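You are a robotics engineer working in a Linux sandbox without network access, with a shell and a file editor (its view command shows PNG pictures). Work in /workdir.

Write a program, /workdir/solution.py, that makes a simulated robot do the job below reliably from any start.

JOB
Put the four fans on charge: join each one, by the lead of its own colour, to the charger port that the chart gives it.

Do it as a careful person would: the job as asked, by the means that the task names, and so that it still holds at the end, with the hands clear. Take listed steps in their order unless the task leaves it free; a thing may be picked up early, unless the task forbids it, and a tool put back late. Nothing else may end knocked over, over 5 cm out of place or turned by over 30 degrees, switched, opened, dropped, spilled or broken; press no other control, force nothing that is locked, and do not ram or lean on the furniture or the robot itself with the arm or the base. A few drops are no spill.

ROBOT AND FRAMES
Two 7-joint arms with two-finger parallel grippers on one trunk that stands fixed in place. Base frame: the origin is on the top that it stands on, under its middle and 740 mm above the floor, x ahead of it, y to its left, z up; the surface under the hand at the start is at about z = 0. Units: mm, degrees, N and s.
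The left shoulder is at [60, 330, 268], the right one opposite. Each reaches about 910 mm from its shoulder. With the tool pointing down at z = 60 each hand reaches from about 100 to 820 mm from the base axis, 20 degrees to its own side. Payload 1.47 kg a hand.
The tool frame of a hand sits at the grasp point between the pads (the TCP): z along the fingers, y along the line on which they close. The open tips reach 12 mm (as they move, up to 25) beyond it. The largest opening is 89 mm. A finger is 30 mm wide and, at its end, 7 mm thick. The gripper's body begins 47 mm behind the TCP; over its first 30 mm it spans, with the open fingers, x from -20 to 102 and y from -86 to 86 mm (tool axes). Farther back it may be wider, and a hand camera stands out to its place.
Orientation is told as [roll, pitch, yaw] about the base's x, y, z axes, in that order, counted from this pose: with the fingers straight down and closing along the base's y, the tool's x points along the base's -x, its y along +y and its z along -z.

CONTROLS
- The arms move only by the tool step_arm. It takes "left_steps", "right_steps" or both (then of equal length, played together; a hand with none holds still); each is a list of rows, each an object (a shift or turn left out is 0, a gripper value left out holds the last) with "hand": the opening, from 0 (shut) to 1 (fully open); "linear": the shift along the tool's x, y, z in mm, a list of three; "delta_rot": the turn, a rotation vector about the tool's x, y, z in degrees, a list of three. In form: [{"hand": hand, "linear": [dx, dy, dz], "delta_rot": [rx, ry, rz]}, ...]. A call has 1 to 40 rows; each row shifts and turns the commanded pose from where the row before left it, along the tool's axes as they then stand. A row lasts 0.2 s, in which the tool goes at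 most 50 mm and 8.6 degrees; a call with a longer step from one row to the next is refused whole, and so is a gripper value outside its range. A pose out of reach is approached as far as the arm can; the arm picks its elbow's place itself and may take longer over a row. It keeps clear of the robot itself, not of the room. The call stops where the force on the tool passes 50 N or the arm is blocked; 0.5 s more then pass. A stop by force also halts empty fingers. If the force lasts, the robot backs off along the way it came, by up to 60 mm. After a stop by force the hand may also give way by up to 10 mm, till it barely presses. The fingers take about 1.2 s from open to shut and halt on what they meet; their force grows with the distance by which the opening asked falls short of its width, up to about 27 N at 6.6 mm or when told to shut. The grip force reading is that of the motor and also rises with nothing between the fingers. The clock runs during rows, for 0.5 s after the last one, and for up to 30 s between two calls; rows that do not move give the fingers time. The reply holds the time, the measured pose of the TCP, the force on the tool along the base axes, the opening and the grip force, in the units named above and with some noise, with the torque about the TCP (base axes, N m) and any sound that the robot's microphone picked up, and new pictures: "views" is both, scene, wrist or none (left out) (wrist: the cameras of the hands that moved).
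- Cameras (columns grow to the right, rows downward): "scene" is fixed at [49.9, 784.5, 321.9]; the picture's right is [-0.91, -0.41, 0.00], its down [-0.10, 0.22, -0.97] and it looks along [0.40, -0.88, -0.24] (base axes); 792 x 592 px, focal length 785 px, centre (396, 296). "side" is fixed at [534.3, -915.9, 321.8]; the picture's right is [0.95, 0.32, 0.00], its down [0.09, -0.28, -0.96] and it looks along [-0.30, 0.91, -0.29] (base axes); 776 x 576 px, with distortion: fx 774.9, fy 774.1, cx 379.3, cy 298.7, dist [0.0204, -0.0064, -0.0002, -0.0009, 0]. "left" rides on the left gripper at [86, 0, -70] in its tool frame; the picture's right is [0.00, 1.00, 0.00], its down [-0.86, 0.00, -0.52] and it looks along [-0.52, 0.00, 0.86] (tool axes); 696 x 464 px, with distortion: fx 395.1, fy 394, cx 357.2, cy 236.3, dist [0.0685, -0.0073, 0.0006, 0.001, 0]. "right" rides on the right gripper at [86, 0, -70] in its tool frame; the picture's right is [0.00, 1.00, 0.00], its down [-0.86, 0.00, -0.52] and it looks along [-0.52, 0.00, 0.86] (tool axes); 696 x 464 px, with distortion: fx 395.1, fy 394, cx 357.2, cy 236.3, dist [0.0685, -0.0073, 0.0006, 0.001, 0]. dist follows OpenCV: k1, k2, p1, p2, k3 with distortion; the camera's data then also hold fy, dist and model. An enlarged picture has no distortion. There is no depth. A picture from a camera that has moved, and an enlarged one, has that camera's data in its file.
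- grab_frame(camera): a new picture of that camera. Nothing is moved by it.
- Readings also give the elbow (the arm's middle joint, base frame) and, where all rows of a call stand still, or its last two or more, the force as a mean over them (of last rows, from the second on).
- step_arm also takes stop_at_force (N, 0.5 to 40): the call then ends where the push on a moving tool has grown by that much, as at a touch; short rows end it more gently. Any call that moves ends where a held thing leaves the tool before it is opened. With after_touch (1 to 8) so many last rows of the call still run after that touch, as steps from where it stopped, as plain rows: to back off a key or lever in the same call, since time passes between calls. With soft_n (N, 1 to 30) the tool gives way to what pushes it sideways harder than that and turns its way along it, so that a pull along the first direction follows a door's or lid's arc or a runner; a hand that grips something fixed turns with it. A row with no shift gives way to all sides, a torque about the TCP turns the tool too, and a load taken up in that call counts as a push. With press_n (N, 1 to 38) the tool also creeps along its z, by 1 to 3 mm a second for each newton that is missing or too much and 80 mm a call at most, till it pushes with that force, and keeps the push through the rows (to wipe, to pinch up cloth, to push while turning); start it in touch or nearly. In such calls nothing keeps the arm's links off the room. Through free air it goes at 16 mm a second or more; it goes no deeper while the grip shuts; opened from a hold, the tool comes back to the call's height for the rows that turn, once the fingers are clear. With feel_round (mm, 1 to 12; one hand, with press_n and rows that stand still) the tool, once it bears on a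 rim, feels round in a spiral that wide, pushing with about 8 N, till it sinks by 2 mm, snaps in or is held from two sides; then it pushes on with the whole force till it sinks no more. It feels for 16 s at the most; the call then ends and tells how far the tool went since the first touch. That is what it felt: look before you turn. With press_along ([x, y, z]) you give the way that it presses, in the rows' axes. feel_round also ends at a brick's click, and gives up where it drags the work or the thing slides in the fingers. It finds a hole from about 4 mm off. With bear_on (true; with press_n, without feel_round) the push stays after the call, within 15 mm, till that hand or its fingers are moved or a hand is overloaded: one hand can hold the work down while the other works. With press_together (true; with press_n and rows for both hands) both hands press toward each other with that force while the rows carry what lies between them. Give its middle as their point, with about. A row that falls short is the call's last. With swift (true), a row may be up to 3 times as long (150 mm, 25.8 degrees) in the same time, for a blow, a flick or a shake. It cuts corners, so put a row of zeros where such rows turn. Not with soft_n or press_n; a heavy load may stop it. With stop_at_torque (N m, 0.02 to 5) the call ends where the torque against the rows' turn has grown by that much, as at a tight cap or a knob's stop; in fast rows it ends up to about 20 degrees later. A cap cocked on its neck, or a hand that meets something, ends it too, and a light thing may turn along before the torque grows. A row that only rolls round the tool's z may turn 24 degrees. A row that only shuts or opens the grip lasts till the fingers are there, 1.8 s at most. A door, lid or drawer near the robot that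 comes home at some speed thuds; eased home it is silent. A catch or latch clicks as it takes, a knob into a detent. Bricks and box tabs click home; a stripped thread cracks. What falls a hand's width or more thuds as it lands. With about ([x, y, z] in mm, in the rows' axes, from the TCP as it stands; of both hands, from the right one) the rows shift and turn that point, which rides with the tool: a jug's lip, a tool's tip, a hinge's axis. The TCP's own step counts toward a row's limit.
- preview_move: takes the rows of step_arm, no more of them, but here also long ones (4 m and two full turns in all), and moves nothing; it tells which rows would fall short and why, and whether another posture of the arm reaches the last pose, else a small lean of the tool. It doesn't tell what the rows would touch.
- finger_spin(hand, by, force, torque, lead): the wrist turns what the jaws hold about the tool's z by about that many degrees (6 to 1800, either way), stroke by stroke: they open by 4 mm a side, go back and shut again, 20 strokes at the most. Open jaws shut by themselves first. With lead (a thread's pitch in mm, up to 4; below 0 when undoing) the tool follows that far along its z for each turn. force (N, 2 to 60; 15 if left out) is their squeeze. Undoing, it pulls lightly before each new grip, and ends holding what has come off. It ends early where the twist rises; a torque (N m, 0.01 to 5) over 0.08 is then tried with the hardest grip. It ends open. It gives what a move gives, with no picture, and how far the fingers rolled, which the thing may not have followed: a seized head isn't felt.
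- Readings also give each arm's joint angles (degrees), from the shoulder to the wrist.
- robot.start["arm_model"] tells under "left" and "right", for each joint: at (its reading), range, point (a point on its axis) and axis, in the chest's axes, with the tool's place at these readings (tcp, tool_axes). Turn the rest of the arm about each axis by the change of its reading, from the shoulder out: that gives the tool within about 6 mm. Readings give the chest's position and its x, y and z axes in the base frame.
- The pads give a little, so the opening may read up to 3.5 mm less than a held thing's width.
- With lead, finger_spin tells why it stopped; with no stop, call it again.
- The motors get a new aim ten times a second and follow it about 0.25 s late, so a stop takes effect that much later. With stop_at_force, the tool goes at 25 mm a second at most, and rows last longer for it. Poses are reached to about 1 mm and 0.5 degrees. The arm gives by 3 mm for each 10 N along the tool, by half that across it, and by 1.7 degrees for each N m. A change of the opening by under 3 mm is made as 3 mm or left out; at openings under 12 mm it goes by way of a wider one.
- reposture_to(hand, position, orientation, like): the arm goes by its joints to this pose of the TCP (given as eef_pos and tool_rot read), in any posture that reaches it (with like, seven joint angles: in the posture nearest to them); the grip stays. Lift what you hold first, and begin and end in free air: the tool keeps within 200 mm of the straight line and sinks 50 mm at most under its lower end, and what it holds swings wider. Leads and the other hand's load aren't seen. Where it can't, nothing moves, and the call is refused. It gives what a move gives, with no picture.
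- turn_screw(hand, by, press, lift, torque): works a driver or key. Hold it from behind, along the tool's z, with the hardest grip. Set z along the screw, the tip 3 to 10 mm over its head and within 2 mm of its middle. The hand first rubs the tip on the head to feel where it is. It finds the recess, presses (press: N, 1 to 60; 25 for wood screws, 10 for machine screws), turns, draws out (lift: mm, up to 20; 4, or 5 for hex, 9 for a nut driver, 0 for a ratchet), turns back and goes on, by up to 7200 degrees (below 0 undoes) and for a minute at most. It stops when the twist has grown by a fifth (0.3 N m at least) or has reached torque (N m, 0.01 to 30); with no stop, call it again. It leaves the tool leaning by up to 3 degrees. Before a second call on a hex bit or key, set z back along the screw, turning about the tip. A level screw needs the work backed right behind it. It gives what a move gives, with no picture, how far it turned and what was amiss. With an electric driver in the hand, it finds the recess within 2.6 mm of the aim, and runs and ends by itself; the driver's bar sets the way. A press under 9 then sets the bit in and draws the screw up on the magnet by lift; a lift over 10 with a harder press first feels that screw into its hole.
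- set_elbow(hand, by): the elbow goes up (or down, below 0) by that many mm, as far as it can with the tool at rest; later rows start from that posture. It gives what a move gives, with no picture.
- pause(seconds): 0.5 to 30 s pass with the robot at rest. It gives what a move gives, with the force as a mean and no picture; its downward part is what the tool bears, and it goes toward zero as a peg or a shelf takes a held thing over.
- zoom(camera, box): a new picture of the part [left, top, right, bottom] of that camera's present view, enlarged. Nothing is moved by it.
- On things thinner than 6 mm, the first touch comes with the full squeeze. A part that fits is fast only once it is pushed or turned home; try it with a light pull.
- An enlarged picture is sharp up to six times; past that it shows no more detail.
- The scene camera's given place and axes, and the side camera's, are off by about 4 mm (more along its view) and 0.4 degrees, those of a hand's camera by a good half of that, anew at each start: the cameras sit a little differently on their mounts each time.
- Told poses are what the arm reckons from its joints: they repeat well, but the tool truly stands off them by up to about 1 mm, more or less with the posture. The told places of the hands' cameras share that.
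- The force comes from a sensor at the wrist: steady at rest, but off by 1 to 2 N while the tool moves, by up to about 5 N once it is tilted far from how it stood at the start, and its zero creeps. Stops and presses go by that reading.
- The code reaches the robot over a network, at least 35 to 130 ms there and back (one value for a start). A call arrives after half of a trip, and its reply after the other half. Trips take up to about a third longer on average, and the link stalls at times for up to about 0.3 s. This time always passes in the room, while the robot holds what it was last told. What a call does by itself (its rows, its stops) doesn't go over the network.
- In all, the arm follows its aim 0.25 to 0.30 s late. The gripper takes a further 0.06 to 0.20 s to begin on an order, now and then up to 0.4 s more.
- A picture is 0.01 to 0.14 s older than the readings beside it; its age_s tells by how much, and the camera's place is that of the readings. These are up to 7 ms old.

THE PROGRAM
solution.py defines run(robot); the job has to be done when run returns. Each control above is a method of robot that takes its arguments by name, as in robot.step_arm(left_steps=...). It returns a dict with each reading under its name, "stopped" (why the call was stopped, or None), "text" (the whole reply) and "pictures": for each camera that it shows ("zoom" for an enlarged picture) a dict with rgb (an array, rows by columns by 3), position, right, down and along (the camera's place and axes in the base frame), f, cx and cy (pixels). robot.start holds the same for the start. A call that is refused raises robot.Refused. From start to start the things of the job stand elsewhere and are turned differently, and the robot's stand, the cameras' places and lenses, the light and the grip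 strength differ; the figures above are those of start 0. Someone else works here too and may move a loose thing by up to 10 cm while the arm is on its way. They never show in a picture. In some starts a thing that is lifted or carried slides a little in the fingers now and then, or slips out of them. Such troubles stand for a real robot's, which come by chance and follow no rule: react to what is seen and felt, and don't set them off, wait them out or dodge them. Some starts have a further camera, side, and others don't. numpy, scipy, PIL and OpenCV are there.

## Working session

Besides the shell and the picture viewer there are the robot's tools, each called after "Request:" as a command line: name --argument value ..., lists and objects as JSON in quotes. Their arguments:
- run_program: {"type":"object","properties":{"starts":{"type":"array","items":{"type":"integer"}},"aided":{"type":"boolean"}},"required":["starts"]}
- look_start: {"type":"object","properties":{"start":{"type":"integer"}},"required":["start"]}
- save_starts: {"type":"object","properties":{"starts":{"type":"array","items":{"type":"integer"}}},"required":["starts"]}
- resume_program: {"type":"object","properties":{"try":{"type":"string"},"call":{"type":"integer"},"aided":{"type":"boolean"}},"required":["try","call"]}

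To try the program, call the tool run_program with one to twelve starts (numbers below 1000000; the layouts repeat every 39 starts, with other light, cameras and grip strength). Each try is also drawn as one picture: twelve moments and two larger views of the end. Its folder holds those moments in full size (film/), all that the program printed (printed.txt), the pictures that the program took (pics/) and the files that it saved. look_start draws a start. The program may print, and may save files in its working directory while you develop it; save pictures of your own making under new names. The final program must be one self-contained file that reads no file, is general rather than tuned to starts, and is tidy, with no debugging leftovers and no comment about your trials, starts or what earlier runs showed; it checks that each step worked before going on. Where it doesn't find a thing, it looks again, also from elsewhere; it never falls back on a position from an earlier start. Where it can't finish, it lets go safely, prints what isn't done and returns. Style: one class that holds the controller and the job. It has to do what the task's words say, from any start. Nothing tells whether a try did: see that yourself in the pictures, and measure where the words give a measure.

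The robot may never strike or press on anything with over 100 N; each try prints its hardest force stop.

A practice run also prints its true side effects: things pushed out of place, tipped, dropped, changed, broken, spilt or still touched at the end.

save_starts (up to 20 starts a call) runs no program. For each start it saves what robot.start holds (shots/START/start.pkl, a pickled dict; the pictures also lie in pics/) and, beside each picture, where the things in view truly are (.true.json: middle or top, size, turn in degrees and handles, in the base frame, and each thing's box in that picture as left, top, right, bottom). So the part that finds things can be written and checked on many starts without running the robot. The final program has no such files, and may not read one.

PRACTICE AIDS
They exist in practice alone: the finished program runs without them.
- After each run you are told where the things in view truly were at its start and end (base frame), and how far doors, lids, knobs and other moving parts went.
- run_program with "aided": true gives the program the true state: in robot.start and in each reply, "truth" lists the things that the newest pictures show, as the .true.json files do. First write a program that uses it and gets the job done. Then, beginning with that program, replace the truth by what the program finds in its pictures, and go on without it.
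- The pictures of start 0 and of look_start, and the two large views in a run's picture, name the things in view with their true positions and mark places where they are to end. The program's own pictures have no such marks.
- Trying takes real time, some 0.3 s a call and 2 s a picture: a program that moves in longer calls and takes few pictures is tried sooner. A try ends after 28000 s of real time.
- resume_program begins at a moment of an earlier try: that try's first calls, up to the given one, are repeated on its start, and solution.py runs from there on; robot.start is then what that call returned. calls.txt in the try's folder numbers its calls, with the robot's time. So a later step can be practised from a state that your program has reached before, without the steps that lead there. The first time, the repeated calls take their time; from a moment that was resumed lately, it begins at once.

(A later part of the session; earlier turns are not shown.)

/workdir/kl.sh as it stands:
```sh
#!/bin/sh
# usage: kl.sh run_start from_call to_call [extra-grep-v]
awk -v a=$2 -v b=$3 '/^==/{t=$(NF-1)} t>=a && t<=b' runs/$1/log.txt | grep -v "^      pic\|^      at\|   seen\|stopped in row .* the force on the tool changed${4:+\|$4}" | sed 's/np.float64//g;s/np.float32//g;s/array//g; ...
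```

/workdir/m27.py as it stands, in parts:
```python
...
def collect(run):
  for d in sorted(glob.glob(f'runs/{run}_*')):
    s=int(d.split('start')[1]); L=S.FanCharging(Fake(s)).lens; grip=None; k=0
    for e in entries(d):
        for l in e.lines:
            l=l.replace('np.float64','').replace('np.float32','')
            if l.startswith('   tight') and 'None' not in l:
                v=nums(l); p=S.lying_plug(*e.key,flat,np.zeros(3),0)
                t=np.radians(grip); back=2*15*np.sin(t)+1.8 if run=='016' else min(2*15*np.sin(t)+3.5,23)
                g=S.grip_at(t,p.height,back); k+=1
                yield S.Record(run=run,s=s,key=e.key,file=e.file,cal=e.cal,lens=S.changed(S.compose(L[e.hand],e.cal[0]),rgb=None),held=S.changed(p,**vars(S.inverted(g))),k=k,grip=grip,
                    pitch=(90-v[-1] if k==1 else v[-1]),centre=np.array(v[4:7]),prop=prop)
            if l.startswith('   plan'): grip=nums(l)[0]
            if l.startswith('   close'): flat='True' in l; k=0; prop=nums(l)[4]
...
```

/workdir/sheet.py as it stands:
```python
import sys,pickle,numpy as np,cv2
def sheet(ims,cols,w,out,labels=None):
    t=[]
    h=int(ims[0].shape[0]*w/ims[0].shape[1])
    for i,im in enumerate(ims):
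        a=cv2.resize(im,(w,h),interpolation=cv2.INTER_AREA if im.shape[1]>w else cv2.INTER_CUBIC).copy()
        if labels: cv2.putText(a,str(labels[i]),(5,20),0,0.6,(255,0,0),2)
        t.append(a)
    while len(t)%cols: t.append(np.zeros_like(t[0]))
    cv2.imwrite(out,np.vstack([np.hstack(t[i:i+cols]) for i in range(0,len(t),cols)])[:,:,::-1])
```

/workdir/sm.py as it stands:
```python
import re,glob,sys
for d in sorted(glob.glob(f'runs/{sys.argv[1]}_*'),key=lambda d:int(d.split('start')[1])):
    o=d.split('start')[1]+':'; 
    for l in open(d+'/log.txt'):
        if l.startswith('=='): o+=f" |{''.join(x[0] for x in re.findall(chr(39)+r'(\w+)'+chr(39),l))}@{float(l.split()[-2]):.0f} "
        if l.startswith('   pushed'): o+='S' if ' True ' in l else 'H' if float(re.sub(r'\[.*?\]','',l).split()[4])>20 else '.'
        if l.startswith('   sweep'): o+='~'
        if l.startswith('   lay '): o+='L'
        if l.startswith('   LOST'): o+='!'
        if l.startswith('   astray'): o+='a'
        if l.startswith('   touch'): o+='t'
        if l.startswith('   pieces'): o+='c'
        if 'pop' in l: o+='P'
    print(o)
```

Request:
run_program --starts '[3,5,6,10,16,18,21,23,24,2,13,22]' --aided true

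```text
start 3: the program ran to its end; ended at 1159 s after 823 calls; force stops 0; side effects: none; picture: runs/020_start3/film.png
truly, at the start (base frame, mm): pink charging lead middle [349.0, 504.0, 2.0]; large pink plug middle [217.0, 487.0, 5.0], turned -72.0 degrees; small pink plug middle [233.0, 441.0, 5.0], turned -72.0 degrees; teal charging lead middle [343.0, 351.0, 2.0]; large teal plug middle [211.0, 335.0, 5.0], turned -73.0 degrees; small teal plug middle [227.0, 290.0, 5.0], turned -73.0 degrees; yellow charging lead middle [499.0, -245.0, 2.0]; large yellow plug middle [366.0, -239.0, 5.0], turned -82.0 degrees; small yellow plug middle [374.0, -287.0, 5.0], turned -82.0 degrees; blue charging lead middle [260.0, -259.0, 2.0]; large blue plug middle [146.0, -191.0, 5.0], turned -111.0 degrees; small blue plug middle [131.0, -236.0, 5.0], turned -111.0 degrees; blue hand fan middle [442.0, -109.0, 31.0], turned -90.0 degrees; yellow hand fan middle [442.0, -3.0, 31.0], turned -90.0 degrees; pink hand fan middle [442.0, 209.0, 31.0], turned -90.0 degrees; teal hand fan middle [442.0, 103.0, 31.0], turned -90.0 degrees
truly, at the end (base frame, mm): pink charging lead middle [352.0, 106.0, 64.0]; large pink plug middle [272.0, 105.0, 45.0], turned 90.0 degrees; small pink plug middle [431.0, 209.0, 58.0], turned 89.0 degrees; teal charging lead middle [380.0, 172.0, 69.0]; large teal plug middle [272.0, 139.0, 46.0], turned 90.0 degrees; small teal plug middle [431.0, 103.0, 58.0], turned -90.0 degrees; yellow charging lead middle [386.0, -50.0, 57.0]; large yellow plug middle [272.0, -40.0, 46.0], turned 89.0 degrees; small yellow plug middle [430.0, -3.0, 58.0], turned -90.0 degrees; blue charging lead middle [375.0, -79.0, 66.0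]; large blue plug middle [272.0, 32.0, 45.0], turned 90.0 degrees; small blue plug middle [430.0, -106.0, 60.0], turned -92.0 degrees
All four fans are on charge.
[('ys', ['something lay on its socket'])]

start 5: the program ran to its end; ended at 882 s after 653 calls; force stops 0; side effects: none; picture: runs/020_start5/film.png
truly, at the start (base frame, mm): pink charging lead middle [424.0, 292.0, 3.0]; large pink plug middle [295.0, 322.0, 5.0], turned -94.0 degrees; small pink plug middle [294.0, 275.0, 5.0], turned -87.0 degrees; teal charging lead middle [364.0, 227.0, 2.0]; large teal plug middle [236.0, 188.0, 5.0], turned -63.0 degrees; small teal plug middle [261.0, 147.0, 5.0], turned -63.0 degrees; yellow charging lead middle [330.0, -389.0, 3.0]; large yellow plug middle [220.0, -322.0, 5.0], turned -107.0 degrees; small yellow plug middle [198.0, -365.0, 5.0], turned -105.0 degrees; blue charging lead middle [331.0, -438.0, 3.0]; large blue plug middle [196.0, -450.0, 5.0], turned -80.0 degrees; small blue plug middle [217.0, -494.0, 5.0], turned -76.0 degrees; pink hand fan middle [392.0, 59.0, 31.0], turned -90.0 degrees; port chart middle [612.0, -125.0, 133.0], turned -91.0 degrees; teal hand fan middle [392.0, -47.0, 31.0], turned -90.0 degrees; yellow hand fan middle [392.0, -153.0, 31.0], turned -90.0 degrees
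truly, at the end (base frame, mm): pink charging lead middle [310.0, -11.0, 56.0]; large pink plug middle [222.0, -46.0, 45.0], turned 91.0 degrees; small pink plug middle [382.0, 59.0, 59.0], turned -88.0 degrees; teal charging lead middle [345.0, 12.0, 73.0]; large teal plug middle [222.0, -10.0, 45.0], turned 90.0 degrees; small teal plug middle [381.0, -47.0, 58.0], turned -89.0 degrees; yellow charging lead middle [320.0, -188.0, 45.0]; large yellow plug middle [222.0, -190.0, 45.0], turned -91.0 degrees; small yellow plug middle [381.0, -153.0, 58.0], turned 89.0 degrees; blue charging lead middle [277.0, -225.0, 51.0]; large blue plug middle [222.0, -118.0, 46.0], turned 91.0 degrees; small blue plug middle [381.0, -259.0, 58.0], turned 91.0 degrees; blue hand fan middle [390.0, -259.0, 31.0], turned -90.0 degrees
All four fans are on charge.
[('yl', ['no hand can take it where it lies']), ('bs', ["something lay in the fingers' way"])]

start 6: the program ran to its end; ended at 1060 s after 756 calls; force stops 0; side effects: none; picture: runs/020_start6/film.png
truly, at the start (base frame, mm): pink charging lead middle [301.0, 536.0, 2.0]; large pink plug middle [178.0, 486.0, 5.0], turned -57.0 degrees; small pink plug middle [205.0, 446.0, 5.0], turned -57.0 degrees; teal charging lead middle [384.0, 307.0, 2.0]; large teal plug middle [255.0, 340.0, 5.0], turned -94.0 degrees; small teal plug middle [253.0, 292.0, 5.0], turned -94.0 degrees; yellow charging lead middle [304.0, -313.0, 3.0]; large yellow plug middle [192.0, -241.0, 5.0], turned -108.0 degrees; small yellow plug middle [176.0, -287.0, 5.0], turned -110.0 degrees; blue charging lead middle [304.0, -320.0, 3.0]; large blue plug middle [178.0, -346.0, 5.0], turned -78.0 degrees; small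 blue plug middle [190.0, -389.0, 5.0], turned -73.0 degrees; blue hand fan middle [442.0, -109.0, 31.0], turned -90.0 degrees; yellow hand fan middle [442.0, -3.0, 31.0], turned -90.0 degrees; pink hand fan middle [442.0, 209.0, 31.0], turned -90.0 degrees; teal hand fan middle [442.0, 103.0, 31.0], turned -90.0 degrees
truly, at the end (base frame, mm): pink charging lead middle [352.0, 106.0, 64.0]; large pink plug middle [272.0, 105.0, 45.0], turned 90.0 degrees; small pink plug middle [430.0, 208.0, 59.0], turned 89.0 degrees; teal charging lead middle [399.0, 156.0, 68.0]; large teal plug middle [272.0, 140.0, 45.0], turned -90.0 degrees; small teal plug middle [430.0, 103.0, 58.0], turned 90.0 degrees; yellow charging lead middle [367.0, -50.0, 47.0]; large yellow plug middle [272.0, -40.0, 45.0], turned 89.0 degrees; small yellow plug middle [430.0, -3.0, 58.0], turned -91.0 degrees; blue charging lead middle [353.0, -15.0, 64.0]; large blue plug middle [272.0, 32.0, 45.0], turned -91.0 degrees; small blue plug middle [430.0, -108.0, 59.0], turned -93.0 degrees
All four fans are on charge.
[('bs', ["something lay in the fingers' way"])]

start 10: the program ran to its end; ended at 1096 s after 772 calls; force stops 0; side effects: none; picture: runs/020_start10/film.png
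truly, at the start (base frame, mm): pink charging lead middle [228.0, 206.0, 2.0]; large pink plug middle [139.0, 191.0, 5.0], turned -123.0 degrees; small pink plug middle [114.0, 150.0, 5.0], turned -123.0 degrees; teal charging lead middle [368.0, 153.0, 2.0]; large teal plug middle [244.0, 178.0, 5.0], turned -103.0 degrees; small teal plug middle [235.0, 131.0, 5.0], turned -103.0 degrees; yellow charging lead middle [316.0, -346.0, 6.0]; large yellow plug middle [187.0, -319.0, 5.0], turned -91.0 degrees; small yellow plug middle [188.0, -367.0, 5.0], turned -91.0 degrees; blue charging lead middle [457.0, -421.0, 2.0]; large blue plug middle [327.0, -449.0, 5.0], turned -67.0 degrees; small blue plug middle [347.0, -493.0, 5.0], turned -67.0 degrees; pink hand fan middle [392.0, 59.0, 31.0], turned -90.0 degrees; teal hand fan middle [392.0, -47.0, 31.0], turned -90.0 degrees; blue hand fan middle [392.0, -259.0, 31.0], turned -90.0 degrees; yellow hand fan middle [392.0, -153.0, 31.0], turned -90.0 degrees
truly, at the end (base frame, mm): pink charging lead middle [274.0, 4.0, 56.0]; large pink plug middle [222.0, -45.0, 45.0], turned 90.0 degrees; small pink plug middle [381.0, 59.0, 58.0], turned -89.0 degrees; teal charging lead middle [337.0, 1.0, 67.0]; large teal plug middle [222.0, -10.0, 45.0], turned 90.0 degrees; small teal plug middle [380.0, -47.0, 58.0], turned 92.0 degrees; yellow charging lead middle [285.0, -103.0, 67.0]; large yellow plug middle [222.0, -190.0, 45.0], turned -90.0 degrees; small yellow plug middle [381.0, -153.0, 58.0], turned 90.0 degrees; blue charging lead middle [321.0, -184.0, 80.0]; large blue plug middle [223.0, -118.0, 45.0], turned -90.0 degrees; small blue plug middle [381.0, -258.0, 58.0], turned 87.0 degrees; blue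 hand fan middle [391.0, -259.0, 31.0], turned -90.0 degrees
All four fans are on charge.
[('tl', ['no hand can take it where it lies']), ('yl', ['no hand can take it where it lies'])]

start 16: the program ran to its end; ended at 1361 s after 875 calls; force stops 0; side effects: none; picture: runs/020_start16/film.png
truly, at the start (base frame, mm): pink charging lead middle [327.0, 310.0, 2.0]; large pink plug middle [224.0, 393.0, 5.0], turned -118.0 degrees; small pink plug middle [202.0, 350.0, 5.0], turned -118.0 degrees; teal charging lead middle [275.0, 216.0, 2.0]; large teal plug middle [171.0, 282.0, 5.0], turned -128.0 degrees; small teal plug middle [143.0, 244.0, 5.0], turned -128.0 degrees; yellow charging lead middle [92.0, -207.0, 2.0]; large yellow plug middle [-38.0, -182.0, 5.0], turned -55.0 degrees; small yellow plug middle [-9.0, -221.0, 5.0], turned -55.0 degrees; blue charging lead middle [347.0, -484.0, 2.0]; large blue plug middle [236.0, -410.0, 5.0], turned -113.0 degrees; small blue plug middle [219.0, -455.0, 5.0], turned -113.0 degrees; port chart middle [515.0, -28.0, 133.0], turned -91.0 degrees; pink hand fan middle [292.0, 109.0, 31.0], turned -90.0 degrees; teal hand fan middle [292.0, 3.0, 31.0], turned -90.0 degrees; blue hand fan middle [292.0, -209.0, 31.0], turned -90.0 degrees
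truly, at the end (base frame, mm): pink charging lead middle [199.0, 12.0, 58.0]; large pink plug middle [122.0, 4.0, 45.0], turned 90.0 degrees; small pink plug middle [282.0, 109.0, 58.0], turned 90.0 degrees; teal charging lead middle [166.0, 7.0, 75.0]; large teal plug middle [122.0, 40.0, 45.0], turned 90.0 degrees; small teal plug middle [282.0, 3.0, 58.0], turned 91.0 degrees; yellow charging lead middle [159.0, -152.0, 68.0]; large yellow plug middle [122.0, -141.0, 45.0], turned -91.0 degrees; small yellow plug middle [281.0, -103.0, 58.0], turned 93.0 degrees; blue charging lead middle [178.0, -162.0, 58.0]; large blue plug middle [122.0, -68.0, 45.0], turned 91.0 degrees; small blue plug middle [282.0, -210.0, 58.0], turned 92.0 degrees; blue hand fan middle [291.0, -209.0, 31.0], turned -90.0 degrees
All four fans are on charge.
[('yl', ['no hand can take it where it lies', 'it was not found', 'no hand can take it where it lies', 'no hand can take it where it lies'])]

start 18: the program ran to its end; ended at 886 s after 649 calls; force stops 0; side effects: none; picture: runs/020_start18/film.png
truly, at the start (base frame, mm): pink charging lead middle [411.0, 407.0, 2.0]; large pink plug middle [305.0, 487.0, 5.0], turned -116.0 degrees; small pink plug middle [285.0, 443.0, 5.0], turned -116.0 degrees; teal charging lead middle [399.0, 311.0, 2.0]; large teal plug middle [272.0, 341.0, 5.0], turned -96.0 degrees; small teal plug middle [269.0, 293.0, 5.0], turned -96.0 degrees; yellow charging lead middle [472.0, -225.0, 3.0]; large yellow plug middle [337.0, -215.0, 5.0], turned -74.0 degrees; small yellow plug middle [351.0, -261.0, 5.0], turned -74.0 degrees; blue charging lead middle [394.0, -288.0, 2.0]; large blue plug middle [274.0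, -344.0, 5.0], turned -54.0 degrees; small blue plug middle [302.0, -383.0, 5.0], turned -54.0 degrees; blue hand fan middle [442.0, -109.0, 31.0], turned -90.0 degrees; pink hand fan middle [442.0, 209.0, 31.0], turned -90.0 degrees; teal hand fan middle [442.0, 103.0, 31.0], turned -90.0 degrees; yellow hand fan middle [442.0, -3.0, 31.0], turned -90.0 degrees
truly, at the end (base frame, mm): pink charging lead middle [375.0, 101.0, 63.0]; large pink plug middle [271.0, 104.0, 45.0], turned 90.0 degrees; small pink plug middle [431.0, 209.0, 59.0], turned 90.0 degrees; teal charging lead middle [398.0, 156.0, 67.0]; large teal plug middle [271.0, 140.0, 45.0], turned -90.0 degrees; small teal plug middle [431.0, 103.0, 58.0], turned 90.0 degrees; yellow charging lead middle [394.0, -22.0, 55.0]; large yellow plug middle [272.0, -40.0, 45.0], turned -90.0 degrees; small yellow plug middle [432.0, -4.0, 58.0], turned 90.0 degrees; blue charging lead middle [297.0, -32.0, 63.0]; large blue plug middle [273.0, 32.0, 45.0], turned 90.0 degrees; small blue plug middle [431.0, -109.0, 58.0], turned 90.0 degrees
All four fans are on charge.
[]

start 21: the program ran to its end; ended at 1082 s after 774 calls; force stops 0; side effects: none; picture: runs/020_start21/film.png
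truly, at the start (base frame, mm): pink charging lead middle [194.0, 424.0, 2.0]; large pink plug middle [66.0, 460.0, 5.0], turned -96.0 degrees; small pink plug middle [63.0, 413.0, 5.0], turned -96.0 degrees; teal charging lead middle [251.0, 284.0, 2.0]; large teal plug middle [153.0, 288.0, 5.0], turned -125.0 degrees; small teal plug middle [126.0, 248.0, 5.0], turned -125.0 degrees; yellow charging lead middle [158.0, -159.0, 3.0]; large yellow plug middle [36.0, -146.0, 5.0], turned -84.0 degrees; small yellow plug middle [42.0, -194.0, 5.0], turned -84.0 degrees; blue charging lead middle [250.0, -226.0, 2.0]; large blue plug middle [121.0, -198.0, 5.0], turned -92.0 degrees; small blue plug middle [121.0, -246.0, 5.0], turned -92.0 degrees; blue hand fan middle [342.0, -109.0, 31.0], turned -90.0 degrees; yellow hand fan middle [342.0, -3.0, 31.0], turned -90.0 degrees; pink hand fan middle [342.0, 209.0, 31.0], turned -90.0 degrees; teal hand fan middle [342.0, 103.0, 31.0], turned -90.0 degrees
truly, at the end (base frame, mm): pink charging lead middle [228.0, 171.0, 56.0]; large pink plug middle [172.0, 104.0, 45.0], turned 89.0 degrees; small pink plug middle [331.0, 209.0, 58.0], turned 89.0 degrees; teal charging lead middle [190.0, 126.0, 70.0]; large teal plug middle [172.0, 140.0, 45.0], turned 89.0 degrees; small teal plug middle [330.0, 103.0, 58.0], turned 88.0 degrees; yellow charging lead middle [256.0, -73.0, 47.0]; large yellow plug middle [172.0, -40.0, 45.0], turned -90.0 degrees; small yellow plug middle [331.0, -4.0, 58.0], turned -89.0 degrees; blue charging lead middle [220.0, -41.0, 84.0]; large blue plug middle [172.0, 32.0, 45.0], turned 91.0 degrees; small blue plug middle [331.0, -109.0, 58.0], turned 90.0 degrees; pink hand fan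 middle [341.0, 209.0, 31.0], turned -90.0 degrees
All four fans are on charge.
[('pl', ['no hand can take it where it lies']), ('ps', ['it slipped out of the fingers', 'no hand can take it where it lies']), ('tl', ['no hand can take it where it lies']), ('bs', ['no hand can take it where it lies'])]

start 23: the program ran to its end; ended at 883 s after 662 calls; force stops 0; side effects: none; picture: runs/020_start23/film.png
truly, at the start (base frame, mm): pink charging lead middle [267.0, 438.0, 2.0]; large pink plug middle [134.0, 445.0, 5.0], turned -83.0 degrees; small pink plug middle [141.0, 398.0, 5.0], turned -83.0 degrees; teal charging lead middle [511.0, 402.0, 8.0]; large teal plug middle [398.0, 459.0, 5.0], turned -111.0 degrees; small teal plug middle [382.0, 414.0, 5.0], turned -111.0 degrees; yellow charging lead middle [244.0, -114.0, 2.0]; large yellow plug middle [108.0, -114.0, 5.0], turned -53.0 degrees; small yellow plug middle [139.0, -151.0, 5.0], turned -53.0 degrees; blue charging lead middle [407.0, -127.0, 2.0]; large blue plug middle [277.0, -86.0, 5.0], turned -81.0 degrees; small blue plug middle [285.0, -133.0, 5.0], turned -81.0 degrees; blue hand fan middle [442.0, -9.0, 31.0], turned -90.0 degrees; yellow hand fan middle [442.0, 97.0, 31.0], turned -90.0 degrees; port chart middle [666.0, 152.0, 133.0], turned -91.0 degrees; teal hand fan middle [442.0, 203.0, 31.0], turned -90.0 degrees
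truly, at the end (base frame, mm): pink charging lead middle [383.0, 193.0, 61.0]; large pink plug middle [272.0, 203.0, 45.0], turned 90.0 degrees; small pink plug middle [431.0, 308.0, 58.0], turned 91.0 degrees; teal charging lead middle [388.0, 251.0, 69.0]; large teal plug middle [272.0, 239.0, 45.0], turned 90.0 degrees; small teal plug middle [431.0, 203.0, 58.0], turned 92.0 degrees; yellow charging lead middle [394.0, 22.0, 63.0]; large yellow plug middle [272.0, 60.0, 45.0], turned 90.0 degrees; small yellow plug middle [432.0, 96.0, 58.0], turned -89.0 degrees; blue charging lead middle [355.0, 23.0, 54.0]; large blue plug middle [272.0, 132.0, 45.0], turned -90.0 degrees; small blue plug middle [431.0, -9.0, 58.0], turned -90.0 degrees; pink hand fan middle [440.0, 309.0, 31.0], turned -90.0 degrees
All four fans are on charge.
[('tl', ['no hand can take it where it lies']), ('ts', ['no hand can take it where it lies'])]

start 24: the program ran to its end; ended at 853 s after 610 calls; force stops 0; side effects: none; picture: runs/020_start24/film.png
truly, at the start (base frame, mm): pink charging lead middle [271.0, 363.0, 2.0]; large pink plug middle [154.0, 299.0, 5.0], turned -51.0 degrees; small pink plug middle [185.0, 263.0, 5.0], turned -51.0 degrees; teal charging lead middle [507.0, 199.0, 2.0]; large teal plug middle [379.0, 234.0, 5.0], turned -95.0 degrees; small teal plug middle [377.0, 186.0, 5.0], turned -95.0 degrees; yellow charging lead middle [362.0, -370.0, 2.0]; large yellow plug middle [228.0, -344.0, 5.0], turned -80.0 degrees; small yellow plug middle [238.0, -391.0, 5.0], turned -80.0 degrees; blue charging lead middle [393.0, -492.0, 2.0]; large blue plug middle [262.0, -476.0, 5.0], turned -87.0 degrees; small blue plug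 middle [266.0, -524.0, 5.0], turned -87.0 degrees; pink hand fan middle [442.0, 59.0, 31.0], turned -90.0 degrees; teal hand fan middle [442.0, -47.0, 31.0], turned -90.0 degrees; port chart middle [671.0, -100.0, 133.0], turned -90.0 degrees; yellow hand fan middle [442.0, -153.0, 31.0], turned -90.0 degrees
truly, at the end (base frame, mm): pink charging lead middle [350.0, 66.0, 52.0]; large pink plug middle [272.0, -46.0, 45.0], turned -90.0 degrees; small pink plug middle [431.0, 59.0, 58.0], turned -90.0 degrees; teal charging lead middle [385.0, -30.0, 53.0]; large teal plug middle [272.0, -10.0, 45.0], turned 90.0 degrees; small teal plug middle [431.0, -47.0, 58.0], turned 90.0 degrees; yellow charging lead middle [339.0, -95.0, 58.0]; large yellow plug middle [272.0, -190.0, 45.0], turned -91.0 degrees; small yellow plug middle [431.0, -153.0, 58.0], turned 90.0 degrees; blue charging lead middle [296.0, -180.0, 60.0]; large blue plug middle [271.0, -118.0, 45.0], turned 90.0 degrees; small blue plug middle [431.0, -259.0, 58.0], turned 90.0 degrees; blue hand fan middle [440.0, -259.0, 31.0], turned -90.0 degrees
All four fans are on charge.
[]

start 2: the program ran to its end; ended at 1077 s after 763 calls; force stops 0; side effects: none; picture: runs/020_start2/film.png
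truly, at the start (base frame, mm): pink charging lead middle [281.0, 445.0, 2.0]; large pink plug middle [152.0, 417.0, 5.0], turned -67.0 degrees; small pink plug middle [171.0, 373.0, 5.0], turned -67.0 degrees; teal charging lead middle [267.0, 325.0, 2.0]; large teal plug middle [146.0, 270.0, 5.0], turned -55.0 degrees; small teal plug middle [175.0, 231.0, 5.0], turned -55.0 degrees; yellow charging lead middle [239.0, -70.0, 14.0]; large yellow plug middle [123.0, -127.0, 5.0], turned -54.0 degrees; small yellow plug middle [152.0, -165.0, 5.0], turned -54.0 degrees; blue charging lead middle [492.0, -275.0, 2.0]; large blue plug middle [364.0, -237.0, 5.0], turned -96.0 degrees; small blue plug middle [361.0, -285.0, 5.0], turned -96.0 degrees; pink hand fan middle [442.0, 209.0, 31.0], turned -90.0 degrees; teal hand fan middle [442.0, 103.0, 31.0], turned -90.0 degrees; blue hand fan middle [442.0, -109.0, 31.0], turned -90.0 degrees; yellow hand fan middle [442.0, -3.0, 31.0], turned -90.0 degrees
truly, at the end (base frame, mm): pink charging lead middle [383.0, 100.0, 61.0]; large pink plug middle [272.0, 104.0, 46.0], turned 91.0 degrees; small pink plug middle [430.0, 208.0, 58.0], turned 91.0 degrees; teal charging lead middle [348.0, 140.0, 56.0]; large teal plug middle [272.0, 140.0, 45.0], turned 90.0 degrees; small teal plug middle [430.0, 103.0, 58.0], turned -89.0 degrees; yellow charging lead middle [344.0, 50.0, 52.0]; large yellow plug middle [273.0, -40.0, 46.0], turned -90.0 degrees; small yellow plug middle [431.0, -4.0, 58.0], turned -90.0 degrees; blue charging lead middle [308.0, -28.0, 60.0]; large blue plug middle [272.0, 32.0, 45.0], turned 90.0 degrees; small blue plug middle [431.0, -110.0, 58.0], turned 90.0 degrees
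All four fans are on charge.
[('bl', ['no hand can take it where it lies'])]

start 13: the program ran to its end; ended at 1113 s after 793 calls; force stops 0; side effects: none; picture: runs/020_start13/film.png
truly, at the start (base frame, mm): pink charging lead middle [450.0, 329.0, 2.0]; large pink plug middle [333.0, 392.0, 5.0], turned -108.0 degrees; small pink plug middle [319.0, 346.0, 5.0], turned -108.0 degrees; teal charging lead middle [297.0, 252.0, 2.0]; large teal plug middle [192.0, 302.0, 5.0], turned -128.0 degrees; small teal plug middle [163.0, 264.0, 5.0], turned -128.0 degrees; yellow charging lead middle [434.0, -335.0, 2.0]; large yellow plug middle [316.0, -274.0, 5.0], turned -107.0 degrees; small yellow plug middle [303.0, -321.0, 5.0], turned -107.0 degrees; blue charging lead middle [313.0, -352.0, 2.0]; large blue plug middle [203.0, -273.0, 5.0], turned -97.0 degrees; small blue plug middle [198.0, -321.0, 5.0], turned -97.0 degrees; blue hand fan middle [392.0, -159.0, 31.0], turned -90.0 degrees; yellow hand fan middle [392.0, -53.0, 31.0], turned -90.0 degrees; pink hand fan middle [392.0, 159.0, 31.0], turned -90.0 degrees; port chart middle [621.0, 0.0, 133.0], turned -90.0 degrees
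truly, at the end (base frame, mm): pink charging lead middle [332.0, 123.0, 79.0]; large pink plug middle [222.0, 54.0, 46.0], turned -90.0 degrees; small pink plug middle [381.0, 159.0, 58.0], turned 90.0 degrees; teal charging lead middle [305.0, 93.0, 44.0]; large teal plug middle [223.0, 90.0, 45.0], turned 90.0 degrees; small teal plug middle [381.0, 53.0, 58.0], turned -90.0 degrees; yellow charging lead middle [276.0, -53.0, 57.0]; large yellow plug middle [222.0, -91.0, 46.0], turned 90.0 degrees; small yellow plug middle [381.0, -54.0, 58.0], turned -89.0 degrees; blue charging lead middle [304.0, -54.0, 65.0]; large blue plug middle [221.0, -18.0, 45.0], turned 90.0 degrees; small blue plug middle [381.0, -159.0, 58.0], turned 90.0 degrees
All four fans are on charge.
[('ts', ['something lay on its socket'])]

start 22: the program ran to its end; ended at 872 s after 664 calls; force stops 0; side effects: none; picture: runs/020_start22/film.png
truly, at the start (base frame, mm): pink charging lead middle [284.0, 249.0, 3.0]; large pink plug middle [156.0, 285.0, 5.0], turned -95.0 degrees; small pink plug middle [153.0, 237.0, 5.0], turned -94.0 degrees; teal charging lead middle [276.0, 202.0, 3.0]; large teal plug middle [146.0, 164.0, 5.0], turned -66.0 degrees; small teal plug middle [173.0, 123.0, 5.0], turned -67.0 degrees; yellow charging lead middle [351.0, -323.0, 3.0]; large yellow plug middle [251.0, -235.0, 5.0], turned -123.0 degrees; small yellow plug middle [229.0, -276.0, 5.0], turned -115.0 degrees; blue charging lead middle [318.0, -376.0, 3.0]; large blue plug middle [186.0, -395.0, 5.0], turned -72.0 degrees; small blue plug middle [204.0, -439.0, 5.0], turned -72.0 degrees; blue hand fan middle [442.0, -209.0, 31.0], turned -90.0 degrees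; pink hand fan middle [442.0, 109.0, 31.0], turned -90.0 degrees; yellow hand fan middle [442.0, -103.0, 31.0], turned -90.0 degrees; teal hand fan middle [442.0, 3.0, 31.0], turned -90.0 degrees
truly, at the end (base frame, mm): pink charging lead middle [386.0, 73.0, 62.0]; large pink plug middle [271.0, 4.0, 45.0], turned 89.0 degrees; small pink plug middle [431.0, 110.0, 58.0], turned -91.0 degrees; teal charging lead middle [357.0, 38.0, 49.0]; large teal plug middle [272.0, 40.0, 45.0], turned 91.0 degrees; small teal plug middle [431.0, 3.0, 58.0], turned -89.0 degrees; yellow charging lead middle [341.0, -171.0, 57.0]; large yellow plug middle [272.0, -141.0, 45.0], turned 90.0 degrees; small yellow plug middle [431.0, -104.0, 58.0], turned -91.0 degrees; blue charging lead middle [319.0, -134.0, 68.0]; large blue plug middle [272.0, -68.0, 45.0], turned 89.0 degrees; small blue plug middle [431.0, -209.0, 58.0], turned 90.0 degrees
All four fans are on charge.
[('yl', ['the fingers did not close on it'])]
```

```bash
cd /workdir; python sm.py 020; grep -h "stereo" runs/020_*/log.txt | sed 's/np.float64//g;s/  */ /g' | awk '{print}' | head -130 | cut -c8-70 | paste - - - | column -t -s$'\t' | head -50
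```

```text
2: |ps@40 t..........S |pl@281 tS |ys@366 tS |yl@452 t..S |ts@551 t.~~S |tl@693 tS |bs@782 tS |bl@870 tL |bl@949 tS
3: |ps@27 tS |pl@116 t.S |ts@211 tS |tl@293 tS |ys@378 tH~~.H~~.~~.....HL |ys@783 tS |yl@864 tS |bs@949 tS |bl@1029 tS
5: |ps@44 tS |pl@119 tS |ys@202 tS |yl@283 tL |yl@340 tS |ts@421 t..S |tl@531 tS |bs@611 ttL |bs@694 tS |bl@769 tS
6: |ps@43 tS |pl@132 tS |ys@218 t.S |yl@315 tS |ts@418 tS |tl@507 tS |bs@592 tttctL |bs@741 t......S |bl@892 t..S
10: |ps@37 t..S |pl@178 tS |ys@263 tS |yl@348 tL |yl@399 tS |ts@480 t..S |tl@611 tL |tl@662 t~~~~S |bs@834 t.S |bl@934 t~~S
13: |ts@41 tH~~H~~H~~HL |ts@333 tS |tl@427 tS |ys@505 t....S |yl@628 tS |bs@732 tS |bl@814 tS |ps@901 tS |pl@990 tS
16: |ps@50 tS |pl@139 t~~S |ts@267 tS |tl@359 tS |ys@440 tS |yl@529 t |yl@596 ct |yl@734 ctL |yl@838 tL |bs@894 tS |bl@975 tS |yl@1086 t~~~~~~S
18: |ps@30 tS |pl@118 t..S |ts@226 tS |tl@316 t.S |ys@416 tH |yl@536 t.S |bs@638 tH |bl@756 tS
21: |ps@45 ct! |ps@107 ctttL |ps@199 tS |pl@275 cttL |pl@343 tS |ys@417 t..S |yl@526 tS |ts@599 tS |tl@681 ctL |tl@735 tS |bs@817 tL |bs@882 tS |bl@960 tS
22: |ts@41 tS |tl@128 tS |ys@209 tS |yl@283 ttL |yl@385 t....S |bs@506 tS |bl@589 tS |ps@676 tS |pl@760 tS
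23: |ps@68 tS |pl@146 tS |ys@228 tS |yl@314 tS |ts@390 tL |ts@473 tS |tl@545 tL |tl@598 tS |bs@672 tS |bl@768 tS
24: |ts@45 t.~~S |tl@204 tS |ys@286 tS |yl@374 tS |bs@460 tS |bl@544 tS |ps@631 tS |pl@720 tSbash: column: command not found
```

```bash
cd /workdir; ls runs/020_start3 runs/020_start3/film; grep -n "^==" runs/020_start3/log.txt
```

```text
runs/020_start3:
calls.txt
film
film.png
log.txt
pics
printed.txt
solution.py

runs/020_start3/film:
00_0s.png
01_41s.png
02_91s.png
03_134s.png
04_188s.png
05_263s.png
06_404s.png
07_557s.png
08_687s.png
09_814s.png
10_1004s.png
11_1159s.png
21:== ('pink', 'small') 19 27.0 12.42
69:== ('pink', 'large') 78 115.6 17.66
128:== ('teal', 'small') 149 211.2 23.47
178:== ('teal', 'large') 209 293.0 29.46
228:== ('yellow', 'small') 269 378.0 36.32
451:== ('yellow', 'small') 538 782.8 58.54
503:== ('yellow', 'large') 598 863.7 66.83
554:== ('blue', 'small') 658 948.7 74.33
606:== ('blue', 'large') 716 1028.6 83.36
```

```bash
cd /workdir; grep -h "stereo" runs/020_*/log.txt | sed 's/np.float64//g;s/  */ /g' | cut -c9-70 | paste - - - - | head -50; ./kl.sh 020_start3 378 379 "feed\|   push \|plan" | head -70; ./kl.sh 020_start3 948 949 "XXX"
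```

```text
[ 0.36 -1.48] 0.77 (0, 5.0)	[ 0.32 -1.18] 0.62 (0, 5.0)	[-0.48 -0.46] 0.38 (0, 5.0)	[-0.47 0.83] 0.75 (0, 5.0)
[-0.48 0.36] 0.56 (0, 5.0)	[ 0.54 -0.17] -0.15 (0, 5.0)	[-1.71 -0.57] -0.2 (0, 5.0)	[ 0.19 -1.15] -0.24 (0, 5.0)
[-0.08 -0.04] 0.46 (0, 5.0)	[-0.24 -0.94] -0.11 (0, 5.0)	[ 0.34 -1.08] -0.37 (0, 5.0)	[-7.91 -0.2 ] 0.23 (8, 7.0)
[-8.42 -0.42] 0.06 (8, 7.0)	[0.05 0.79] 0.54 (0, 5.0)	[ 0.13 -1.24] -0.12 (0, 5.0)	[-6.48 -0.24] 0.22 (6, 10.0)
[-6.32 -0. ] 0.9 (6, 10.0)	[ 0.43 -1.51] 0.05 (0, 5.0)	[-0.18 0.13] 0.8 (0, 5.0)	[ 0.82 -4.21] -0.2 (0, 5.0)
[ 0.2 -1.05] 1.43 (0, 5.0)	[ 0.11 -1.11] 0.69 (0, 5.0)	[-0.89 0.38] 1.28 (0, 5.0)	[0.49 0.52] 0.55 (0, 5.0)
[2.69 0.48] 1.07 (0, 5.0)	[-0.01 -0.98] 0.32 (0, 5.0)	[-0.16 -0.44] -0.19 (0, 5.0)	[0.22 0.23] 0.72 (0, 5.0)
[-0.28 1.57] 0.67 (0, 5.0)	[-0.51 -0.68] 0.39 (0, 5.0)	[ 0.77 -4.25] -0.36 (0, 5.0)	[ 0.23 -1.24] 0.69 (0, 5.0)
[ 0.3 -1.5] -0.67 (0, 5.0)	[ 0.12 -1.18] 0.26 (0, 5.0)	[-0.52 0.08] 0.06 (0, 5.0)	[0.94 0.01] 0.57 (0, 9.0)
[0.67 1.22] 1.9 (0, 5.0)	[-1.09 1.62] 1.28 (0, 5.0)	[ 0. -5.18] 0.15 (0, 5.0)	[ 0.94 -5.43] 0.17 (0, 5.0)
[0.3 0.26] 0.48 (0, 5.0)	[0.55 0.37] 0.53 (0, 5.0)	[-0.69 -0.03] 0.24 (0, 5.0)	[-0.51 -0.92] -0.08 (0, 5.0)
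[ 0.46 -0.41] 0.69 (0, 5.0)	[-12.13 -3.02] 0.48 (13, 8.0)	[-12.66 -0.26] 0.82 (13, 8.0)	[0.49 0.22] 0.86 (0, 5.0)
[ 0.54 -1.18] 0.61 (0, 5.0)	[-0.14 -3.04] 0.28 (0, 5.0)	[0.22 0.28] 0.7 (0, 5.0)	[ 0.59 -0.3 ] 0.77 (0, 5.0)
[1.8 0.05] 0.9 (0, 5.0)	[-0.49 -0.31] 0.06 (0, 5.0)	[-0.5 0.63] 2.08 (0, 5.0)	[-0.12 -0.07] 0.64 (0, 5.0)
[-0.24 1.73] 1.21 (0, 5.0)	[-0.4 -0.17] -0.17 (0, 5.0)	[-0.46 -0.17] -0.1 (0, 5.0)	[-0.56 0.12] 0.53 (0, 5.0)
[ -0.35 -12.52] 2.61 (0, 6.0)	[-0.53 -0.2 ] 0.18 (0, 9.0)	[-0.16 -0.33] -0.16 (0, 9.0)	[0.27 0.04] 1.22 (0, 9.0)
[ 0.27 -1.29] -0.22 (0, 5.0)	[-0.52 0.57] 0.91 (0, 5.0)	[ 0.02 -1.95] 0.35 (0, 5.0)	[-1.15 -0.12] 1.46 (0, 5.0)
[-0.71 -0.39] 0.63 (0, 5.0)	[-0.03 -1.63] -0.55 (0, 5.0)	[ 0.29 -1.34] -0.36 (0, 5.0)	[-0.82 -0.55] -0.38 (0, 5.0)
[-0.22 -0.17] 0.04 (0, 5.0)	[-0.09 -0.52] -0.26 (0, 5.0)	[1.48 2.05] 1.18 (0, 5.0)	[-0.5 -0.4] -0.23 (0, 5.0)
[-15.5 -1.67] 0.21 (16, 9.0)	[-16.61 -0.11] 0.83 (16, 9.0)	[ 0.99 -1.1 ] 0.1 (0, 5.0)	[-0.11 0.82] 0.8 (0, 5.0)
[0.88 0.82] 0.7 (0, 5.0)	[ 0.32 -0.99] 0.11 (0, 5.0)	[ 0.06 -3.57] -0.43 (0, 5.0)	[ 0.21 -1.36] 0.28 (0, 5.0)
[ 1.15 -0.77] 0.09 (0, 5.0)	[-0.02 1.15] 2.4 (0, 5.0)	[ 0.86 -2.33] 1.25 (0, 5.0)	[ 0.26 -2.22] 0.36 (0, 5.0)
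[ 0.66 -3.14] 0.13 (0, 5.0)	[-0.86 0.33] 0.03 (0, 5.0)	[0.09 0.82] 0.59 (0, 5.0)	[-0.07 1.77] 1.38 (0, 5.0)
[0.35 0.22] 0.64 (0, 7.0)	[-0.79 -0.89] 0.18 (0, 5.0)	[-0.58 0.24] 0.7 (0, 5.0)	[-0.32 -1.15] 0.67 (0, 5.0)
[ 0.25 -1.78] 0.07 (0, 5.0)	[-0.16 -1.01] 0.87 (0, 5.0)	[0.67 0.42] 0.95 (0, 5.0)	[-0.06 0.86] 1.68 (0, 5.0)
[-1.22 0.41] 0.25 (0, 5.0)	[-0.09 -1.79] -0.64 (0, 5.0)	[-0.23 -0.93] 0.48 (0, 5.0)	[-1.31 2.3 ] 0.32 (0, 5.0)
[ 0.32 -0.14] 1.14 (0, 5.0)	[-0.25 0.6 ] 0.67 (0, 5.0)	[ 0.31 -0.25] 0.28 (0, 5.0)	[ 0.05 -0.63] 0.24 (0, 5.0)
[ 0.1 -1.06] -0.68 (0, 5.0)	[-8.26 -0.09] 0.05 (9, 7.0)	[-8.98 1.56] 0.85 (9, 7.0)	[2.15 0.89] 0.64 (0, 5.0)
[ 1.23 -2.87] -0.42 (0, 5.0)	[ 1.74 -2.5 ] 0.16 (0, 5.0)	[-0.36 0.68] 0.94 (0, 5.0)	[-0.35 -0.6 ] 0.47 (0, 5.0)
[-0.35 -1.4 ] 1.03 (0, 5.0)	[ 0.35 -0.39] 0.91 (0, 5.0)		
== ('yellow', 'small') 269 378.0 36.32
 lying True 1.0 [ 357.97 -288.29 4.51]
 stereo [-0.07 1.77] 1.38 (0, 5.0)
 close small True [ 358.04 -288.38 4.5 ] -172.06 -0.0 1.0
 touch [ 0.23 0.17 -0.97] [0.6 0.3 1. ]
 shut [0.03 0.27 0.53] [0.6 0.3 0.8] 12.9
 tight [ 0.17 -0.02 -0. ] 0.73 (([-16.31, -0.03, 0.6 ]), 90)
 slot (([432.37, -2.53, 42.2 ]), (0.3), (0.99), (1.0)) False
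 slot (([431.69, -2.75, 42.2 ]), (-0.2), (0.55), (0.72)) False
 socket [432.68 -2.57 42.63] False
 tight [-0.02 -0.17 -0. ] 0.66 (([-16.31, -0.88, 0.73]), 0)
 pushed [0. 0.] False -0.33 1.64 21.5 -3.78 [-1.29 -0.28 8.22] -0.1
 sweep -134.7 26.0 30.0 True -0.28 [-21.39 -21.28 -0.08] [ 0.2 0.2 -0.6]
 sweep 135.3 30.0 30.0 True 0.92 [-21.79 21.12 1.32] [ 0.3 0.1 -0.3]
 slot (([430.8 , -2.44, 42.2 ]), (0.3), (0.99), (1.0)) False
 slot (([430.44, -2.66, 42.2 ]), (0.6), (0.62), (0.63)) False
 slot (([430.58, -2.78, 42.37]), (0.1), (0.99), (1.0)) False
 socket [430.57 -2.6 42.17] False
 tight [-0.62 0.08 -0.04] 0.65 (([-15.84, -0.44, -0.44]), 5)
 pushed [0. 0.] False 0.05 0.13 8.2 -0.09 [0.25 0.17 8.31] 0.2
 pushed [0. 1.2] False 0.47 1.24 22.6 -2.19 [ 0.45 -0.83 8.91] 0.2
 sweep 90.06 30.0 30.0 True 0.81 [-0.35 29.87 1.31] [ 0.3 0.3 -0.3]
 sweep -179.94 16.0 30.0 True 3.71 [-29.55 0.27 3.61] [-0.1 0.2 -0.2]
 slot (([430.41, -2.74, 42.2 ]), (0.4), (0.99), (1.0)) False
 slot (([430.09, -2.67, 42.2 ]), (0.8), (0.72), (0.67)) False
 socket [430.54 -2.72 42.38] False
 tight [ 0.36 0.11 -0.01] 0.62 (([-16.15, 0.13, 0.6 ]), 2)
 pushed [0. 0.] False 2.45 0.69 9.1 1.85 [ 0.57 -1.46 10.95] -0.2
 sweep 135.41 30.0 30.0 True 0.25 [-0.33 0.34 1.15] [0.3 0.3 0.1]
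 sweep -134.59 30.0 30.0 True 0.25 [-0.63 -0.36 0.55] [-0.2 0.7 1.6]
 slot (([430.05, -2.5 , 42.2 ]), (0.2), (0.99), (1.0)) False
 slot (([430.23, -2.71, 42.2 ]), (0.7), (0.41), (0.63)) False
 slot (([430.18, -2.52, 42.1 ]), (0.0), (0.99), (1.0)) False
 socket [429.98 -2.51 42.02] False
 tight [ 0.15 -0.02 -0. ] 0.65 (([-16.26, -0.44, 0.39]), 0)
 pushed [0. 0.] False 2.76 0.64 7.9 2.16 [-0.07 -1.69 12.16] -0.2
 pushed [0. 1.2] False 2.36 0.5 8.8 1.86 [ 0.93 -1.09 10.46] 0.1
 pushed [ 0. -1.2] False 2.67 0.71 7.6 1.96 [-0.87 -1.39 10.76] -0.1
 pushed [0. 2.4] False 2.33 0.07 8.3 1.76 [ 2.93 -1.19 10.36] 0.2
 pushed [ 0. -2.4] False -0.17 0.06 8.3 -0.24 [-3.27 -0.69 8.46] -0.1
 pushed [1.1 0.6] False -0.06 1.16 23.1 -3.94 [-0.07 -0.19 8.86] -0.3
SETBACK ('yellow', 'small') something lay on its socket
 spots [1.55]
 lay [ 386. -300. 4.5] 180.0 [ 418.72 -300. 96.6 ]
 laid [-0.22 0.8 -0.1 ] [ 0.1 0.5 -0.5]
== ('blue', 'small') 658 948.7 74.33
 plan right 27.0 1.22 [ 86. -54. -97. 158. -18. 83. -127.] [110. -47. -63. 146. -74. 65. -89.]
 lying True 1.0 [ 115.52 -230.27 4.51]
 close small True [ 115.52 -230.27 4.51] 159.55 -0.02 1.0
 touch [ 0.26 -0.14 -0.63] [1.1 0.7 0.6]
 shut [-0.34 0.06 0.37] [ 0.6 0.8 -0.5] 12.9
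 tight [ 0.11 -0.03 -0.01] 0.65 (([-16.12, 0.12, 0.54]), 90)
 slot (([ 431.53, -108.79, 42.2 ]), (-0.2), (0.94), (1.0)) False
 slot (([ 431.74, -108.84, 42.2 ]), (-0.0), (0.87), (1.0)) False
 socket [ 431.38 -108.81 42.44] False
 tight [-0.06 -0.16 -0.01] 0.36 (([-15.98, 0.28, -0.61]), 1)
 push [ 0. -0.13] [ 0.21 0.33 13.14]
 feed 2.0 [ 0.01 0.53 10.74] [-0.2 -0.1 -0.5] 
 feed 2.0 [0.11 0.23 8.74] [-0.1 0.1 -0.1] 
 feed 1.0 [0.11 0.33 7.64] [ 0. -0.2 -0.4] 
 feed 1.0 [0.31 0.43 6.94] [0.5 0.2 0.9] 
 feed 1.0 [0.31 0.43 6.44] [0.2 0. 1.7] 
 feed 1.0 [0.11 0.83 5.54] [-0.5 -0.2 3.9] 
 feed 1.0 [0.11 0.83 5.54] [-0.4 -0.3 3.8] 
 feed 1.0 [0.01 0.83 5.04] [-0.8 0. 6.7] 
 feed 1.0 [0.11 0.73 4.64] [-1. -0.6 7.7] 
 feed 2.0 [0.11 0.93 3.74] [-2.2 -1.7 11.2] 
 feed 2.0 [-0.09 0.93 3.14] [-2.3 -3. 14.7] 
 feed 2.0 [-0.29 0.73 2.44] [-1.7 -1.9 15.5] 
 # 709 step_arm ['heard: snap'] None
 feed 2.0 [-0.09 1.03 0.54] [-1.4 -1.5 16. ] SNAP
 feed -4.0 [-0.39 0.53 0.74] [1.5 2.2 5.6] 
 feed -1.68 [-0.69 0.33 1.14] [2.4 2.2 1.9] 
 feed -1.0 [-0.59 0.43 1.14] [1.4 2.5 2.1] 
 feed -1.0 [-0.59 0.33 1.44] [0.7 1. 0.3] 
 pushed [ 0. -0.13] True -0.19 1.4 16.0 -5.96 [-0.59 0.33 1.44] 0.3
 depth 0.59 {'left': (0.010499357498506834), 'right': (0.3002481727303487)}
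```

View /workdir/runs/020_start3/film.png

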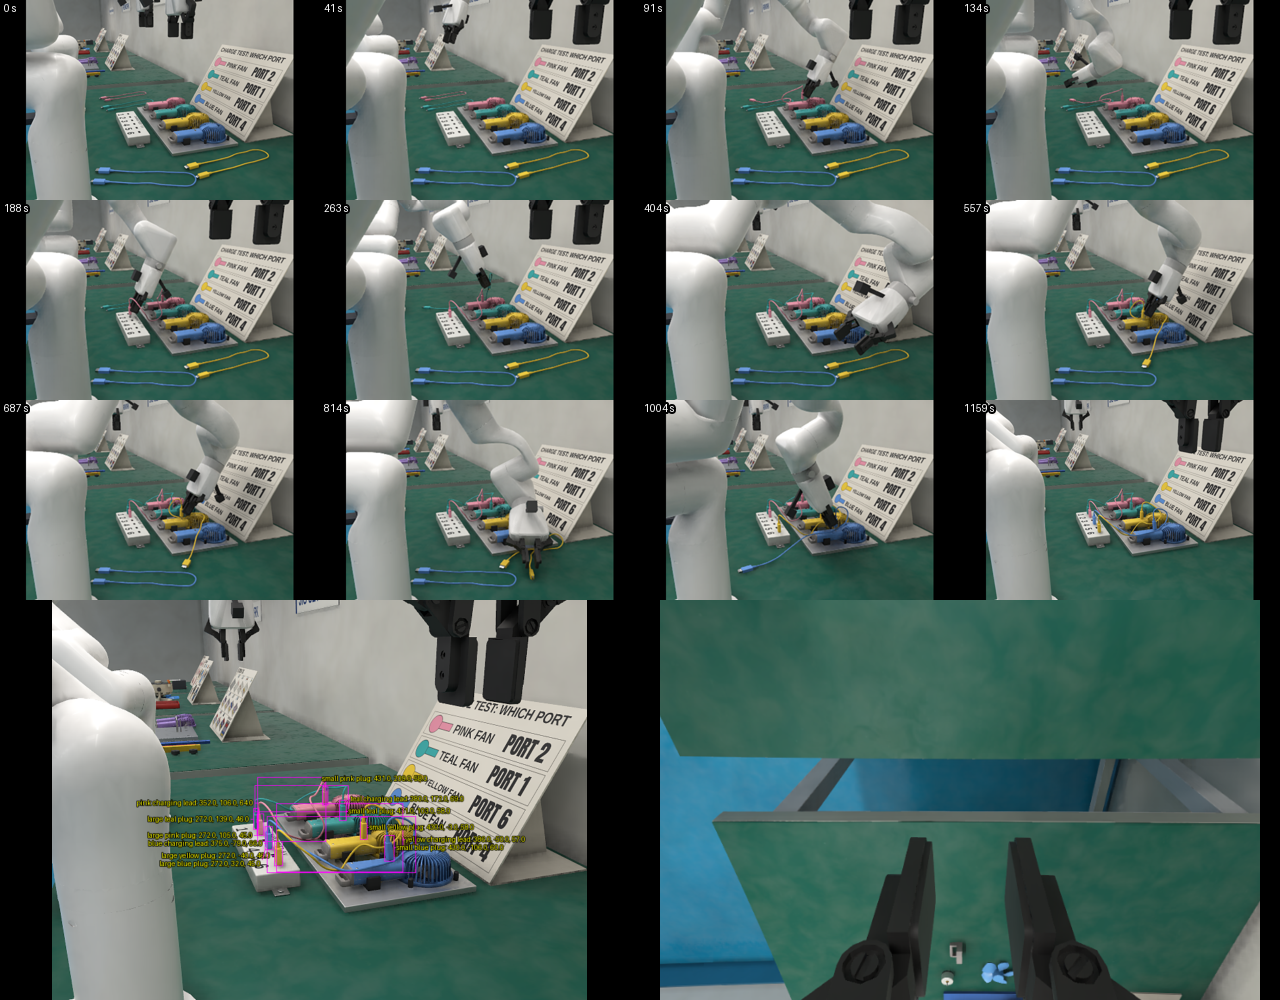

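```bash
cd /workdir; cat > a_.py <<'EOF'
import glob,cv2,sys
from sheet import sheet
d='runs/'+sys.argv[1]
fs=[f for f in sorted(glob.glob(d+'/pics/*.png'),key=lambda f:int(f.split('/')[-1].split('_')[0]))][-18:]
ims=[cv2.imread(f)[:,:,::-1] for f in fs]
sheet([ims[i] for i in (0,9,2,11,8,17)],2,760,'v/o.png',['']*6)
EOF
python a_.py 020_start3
```

```text
(no output)
```

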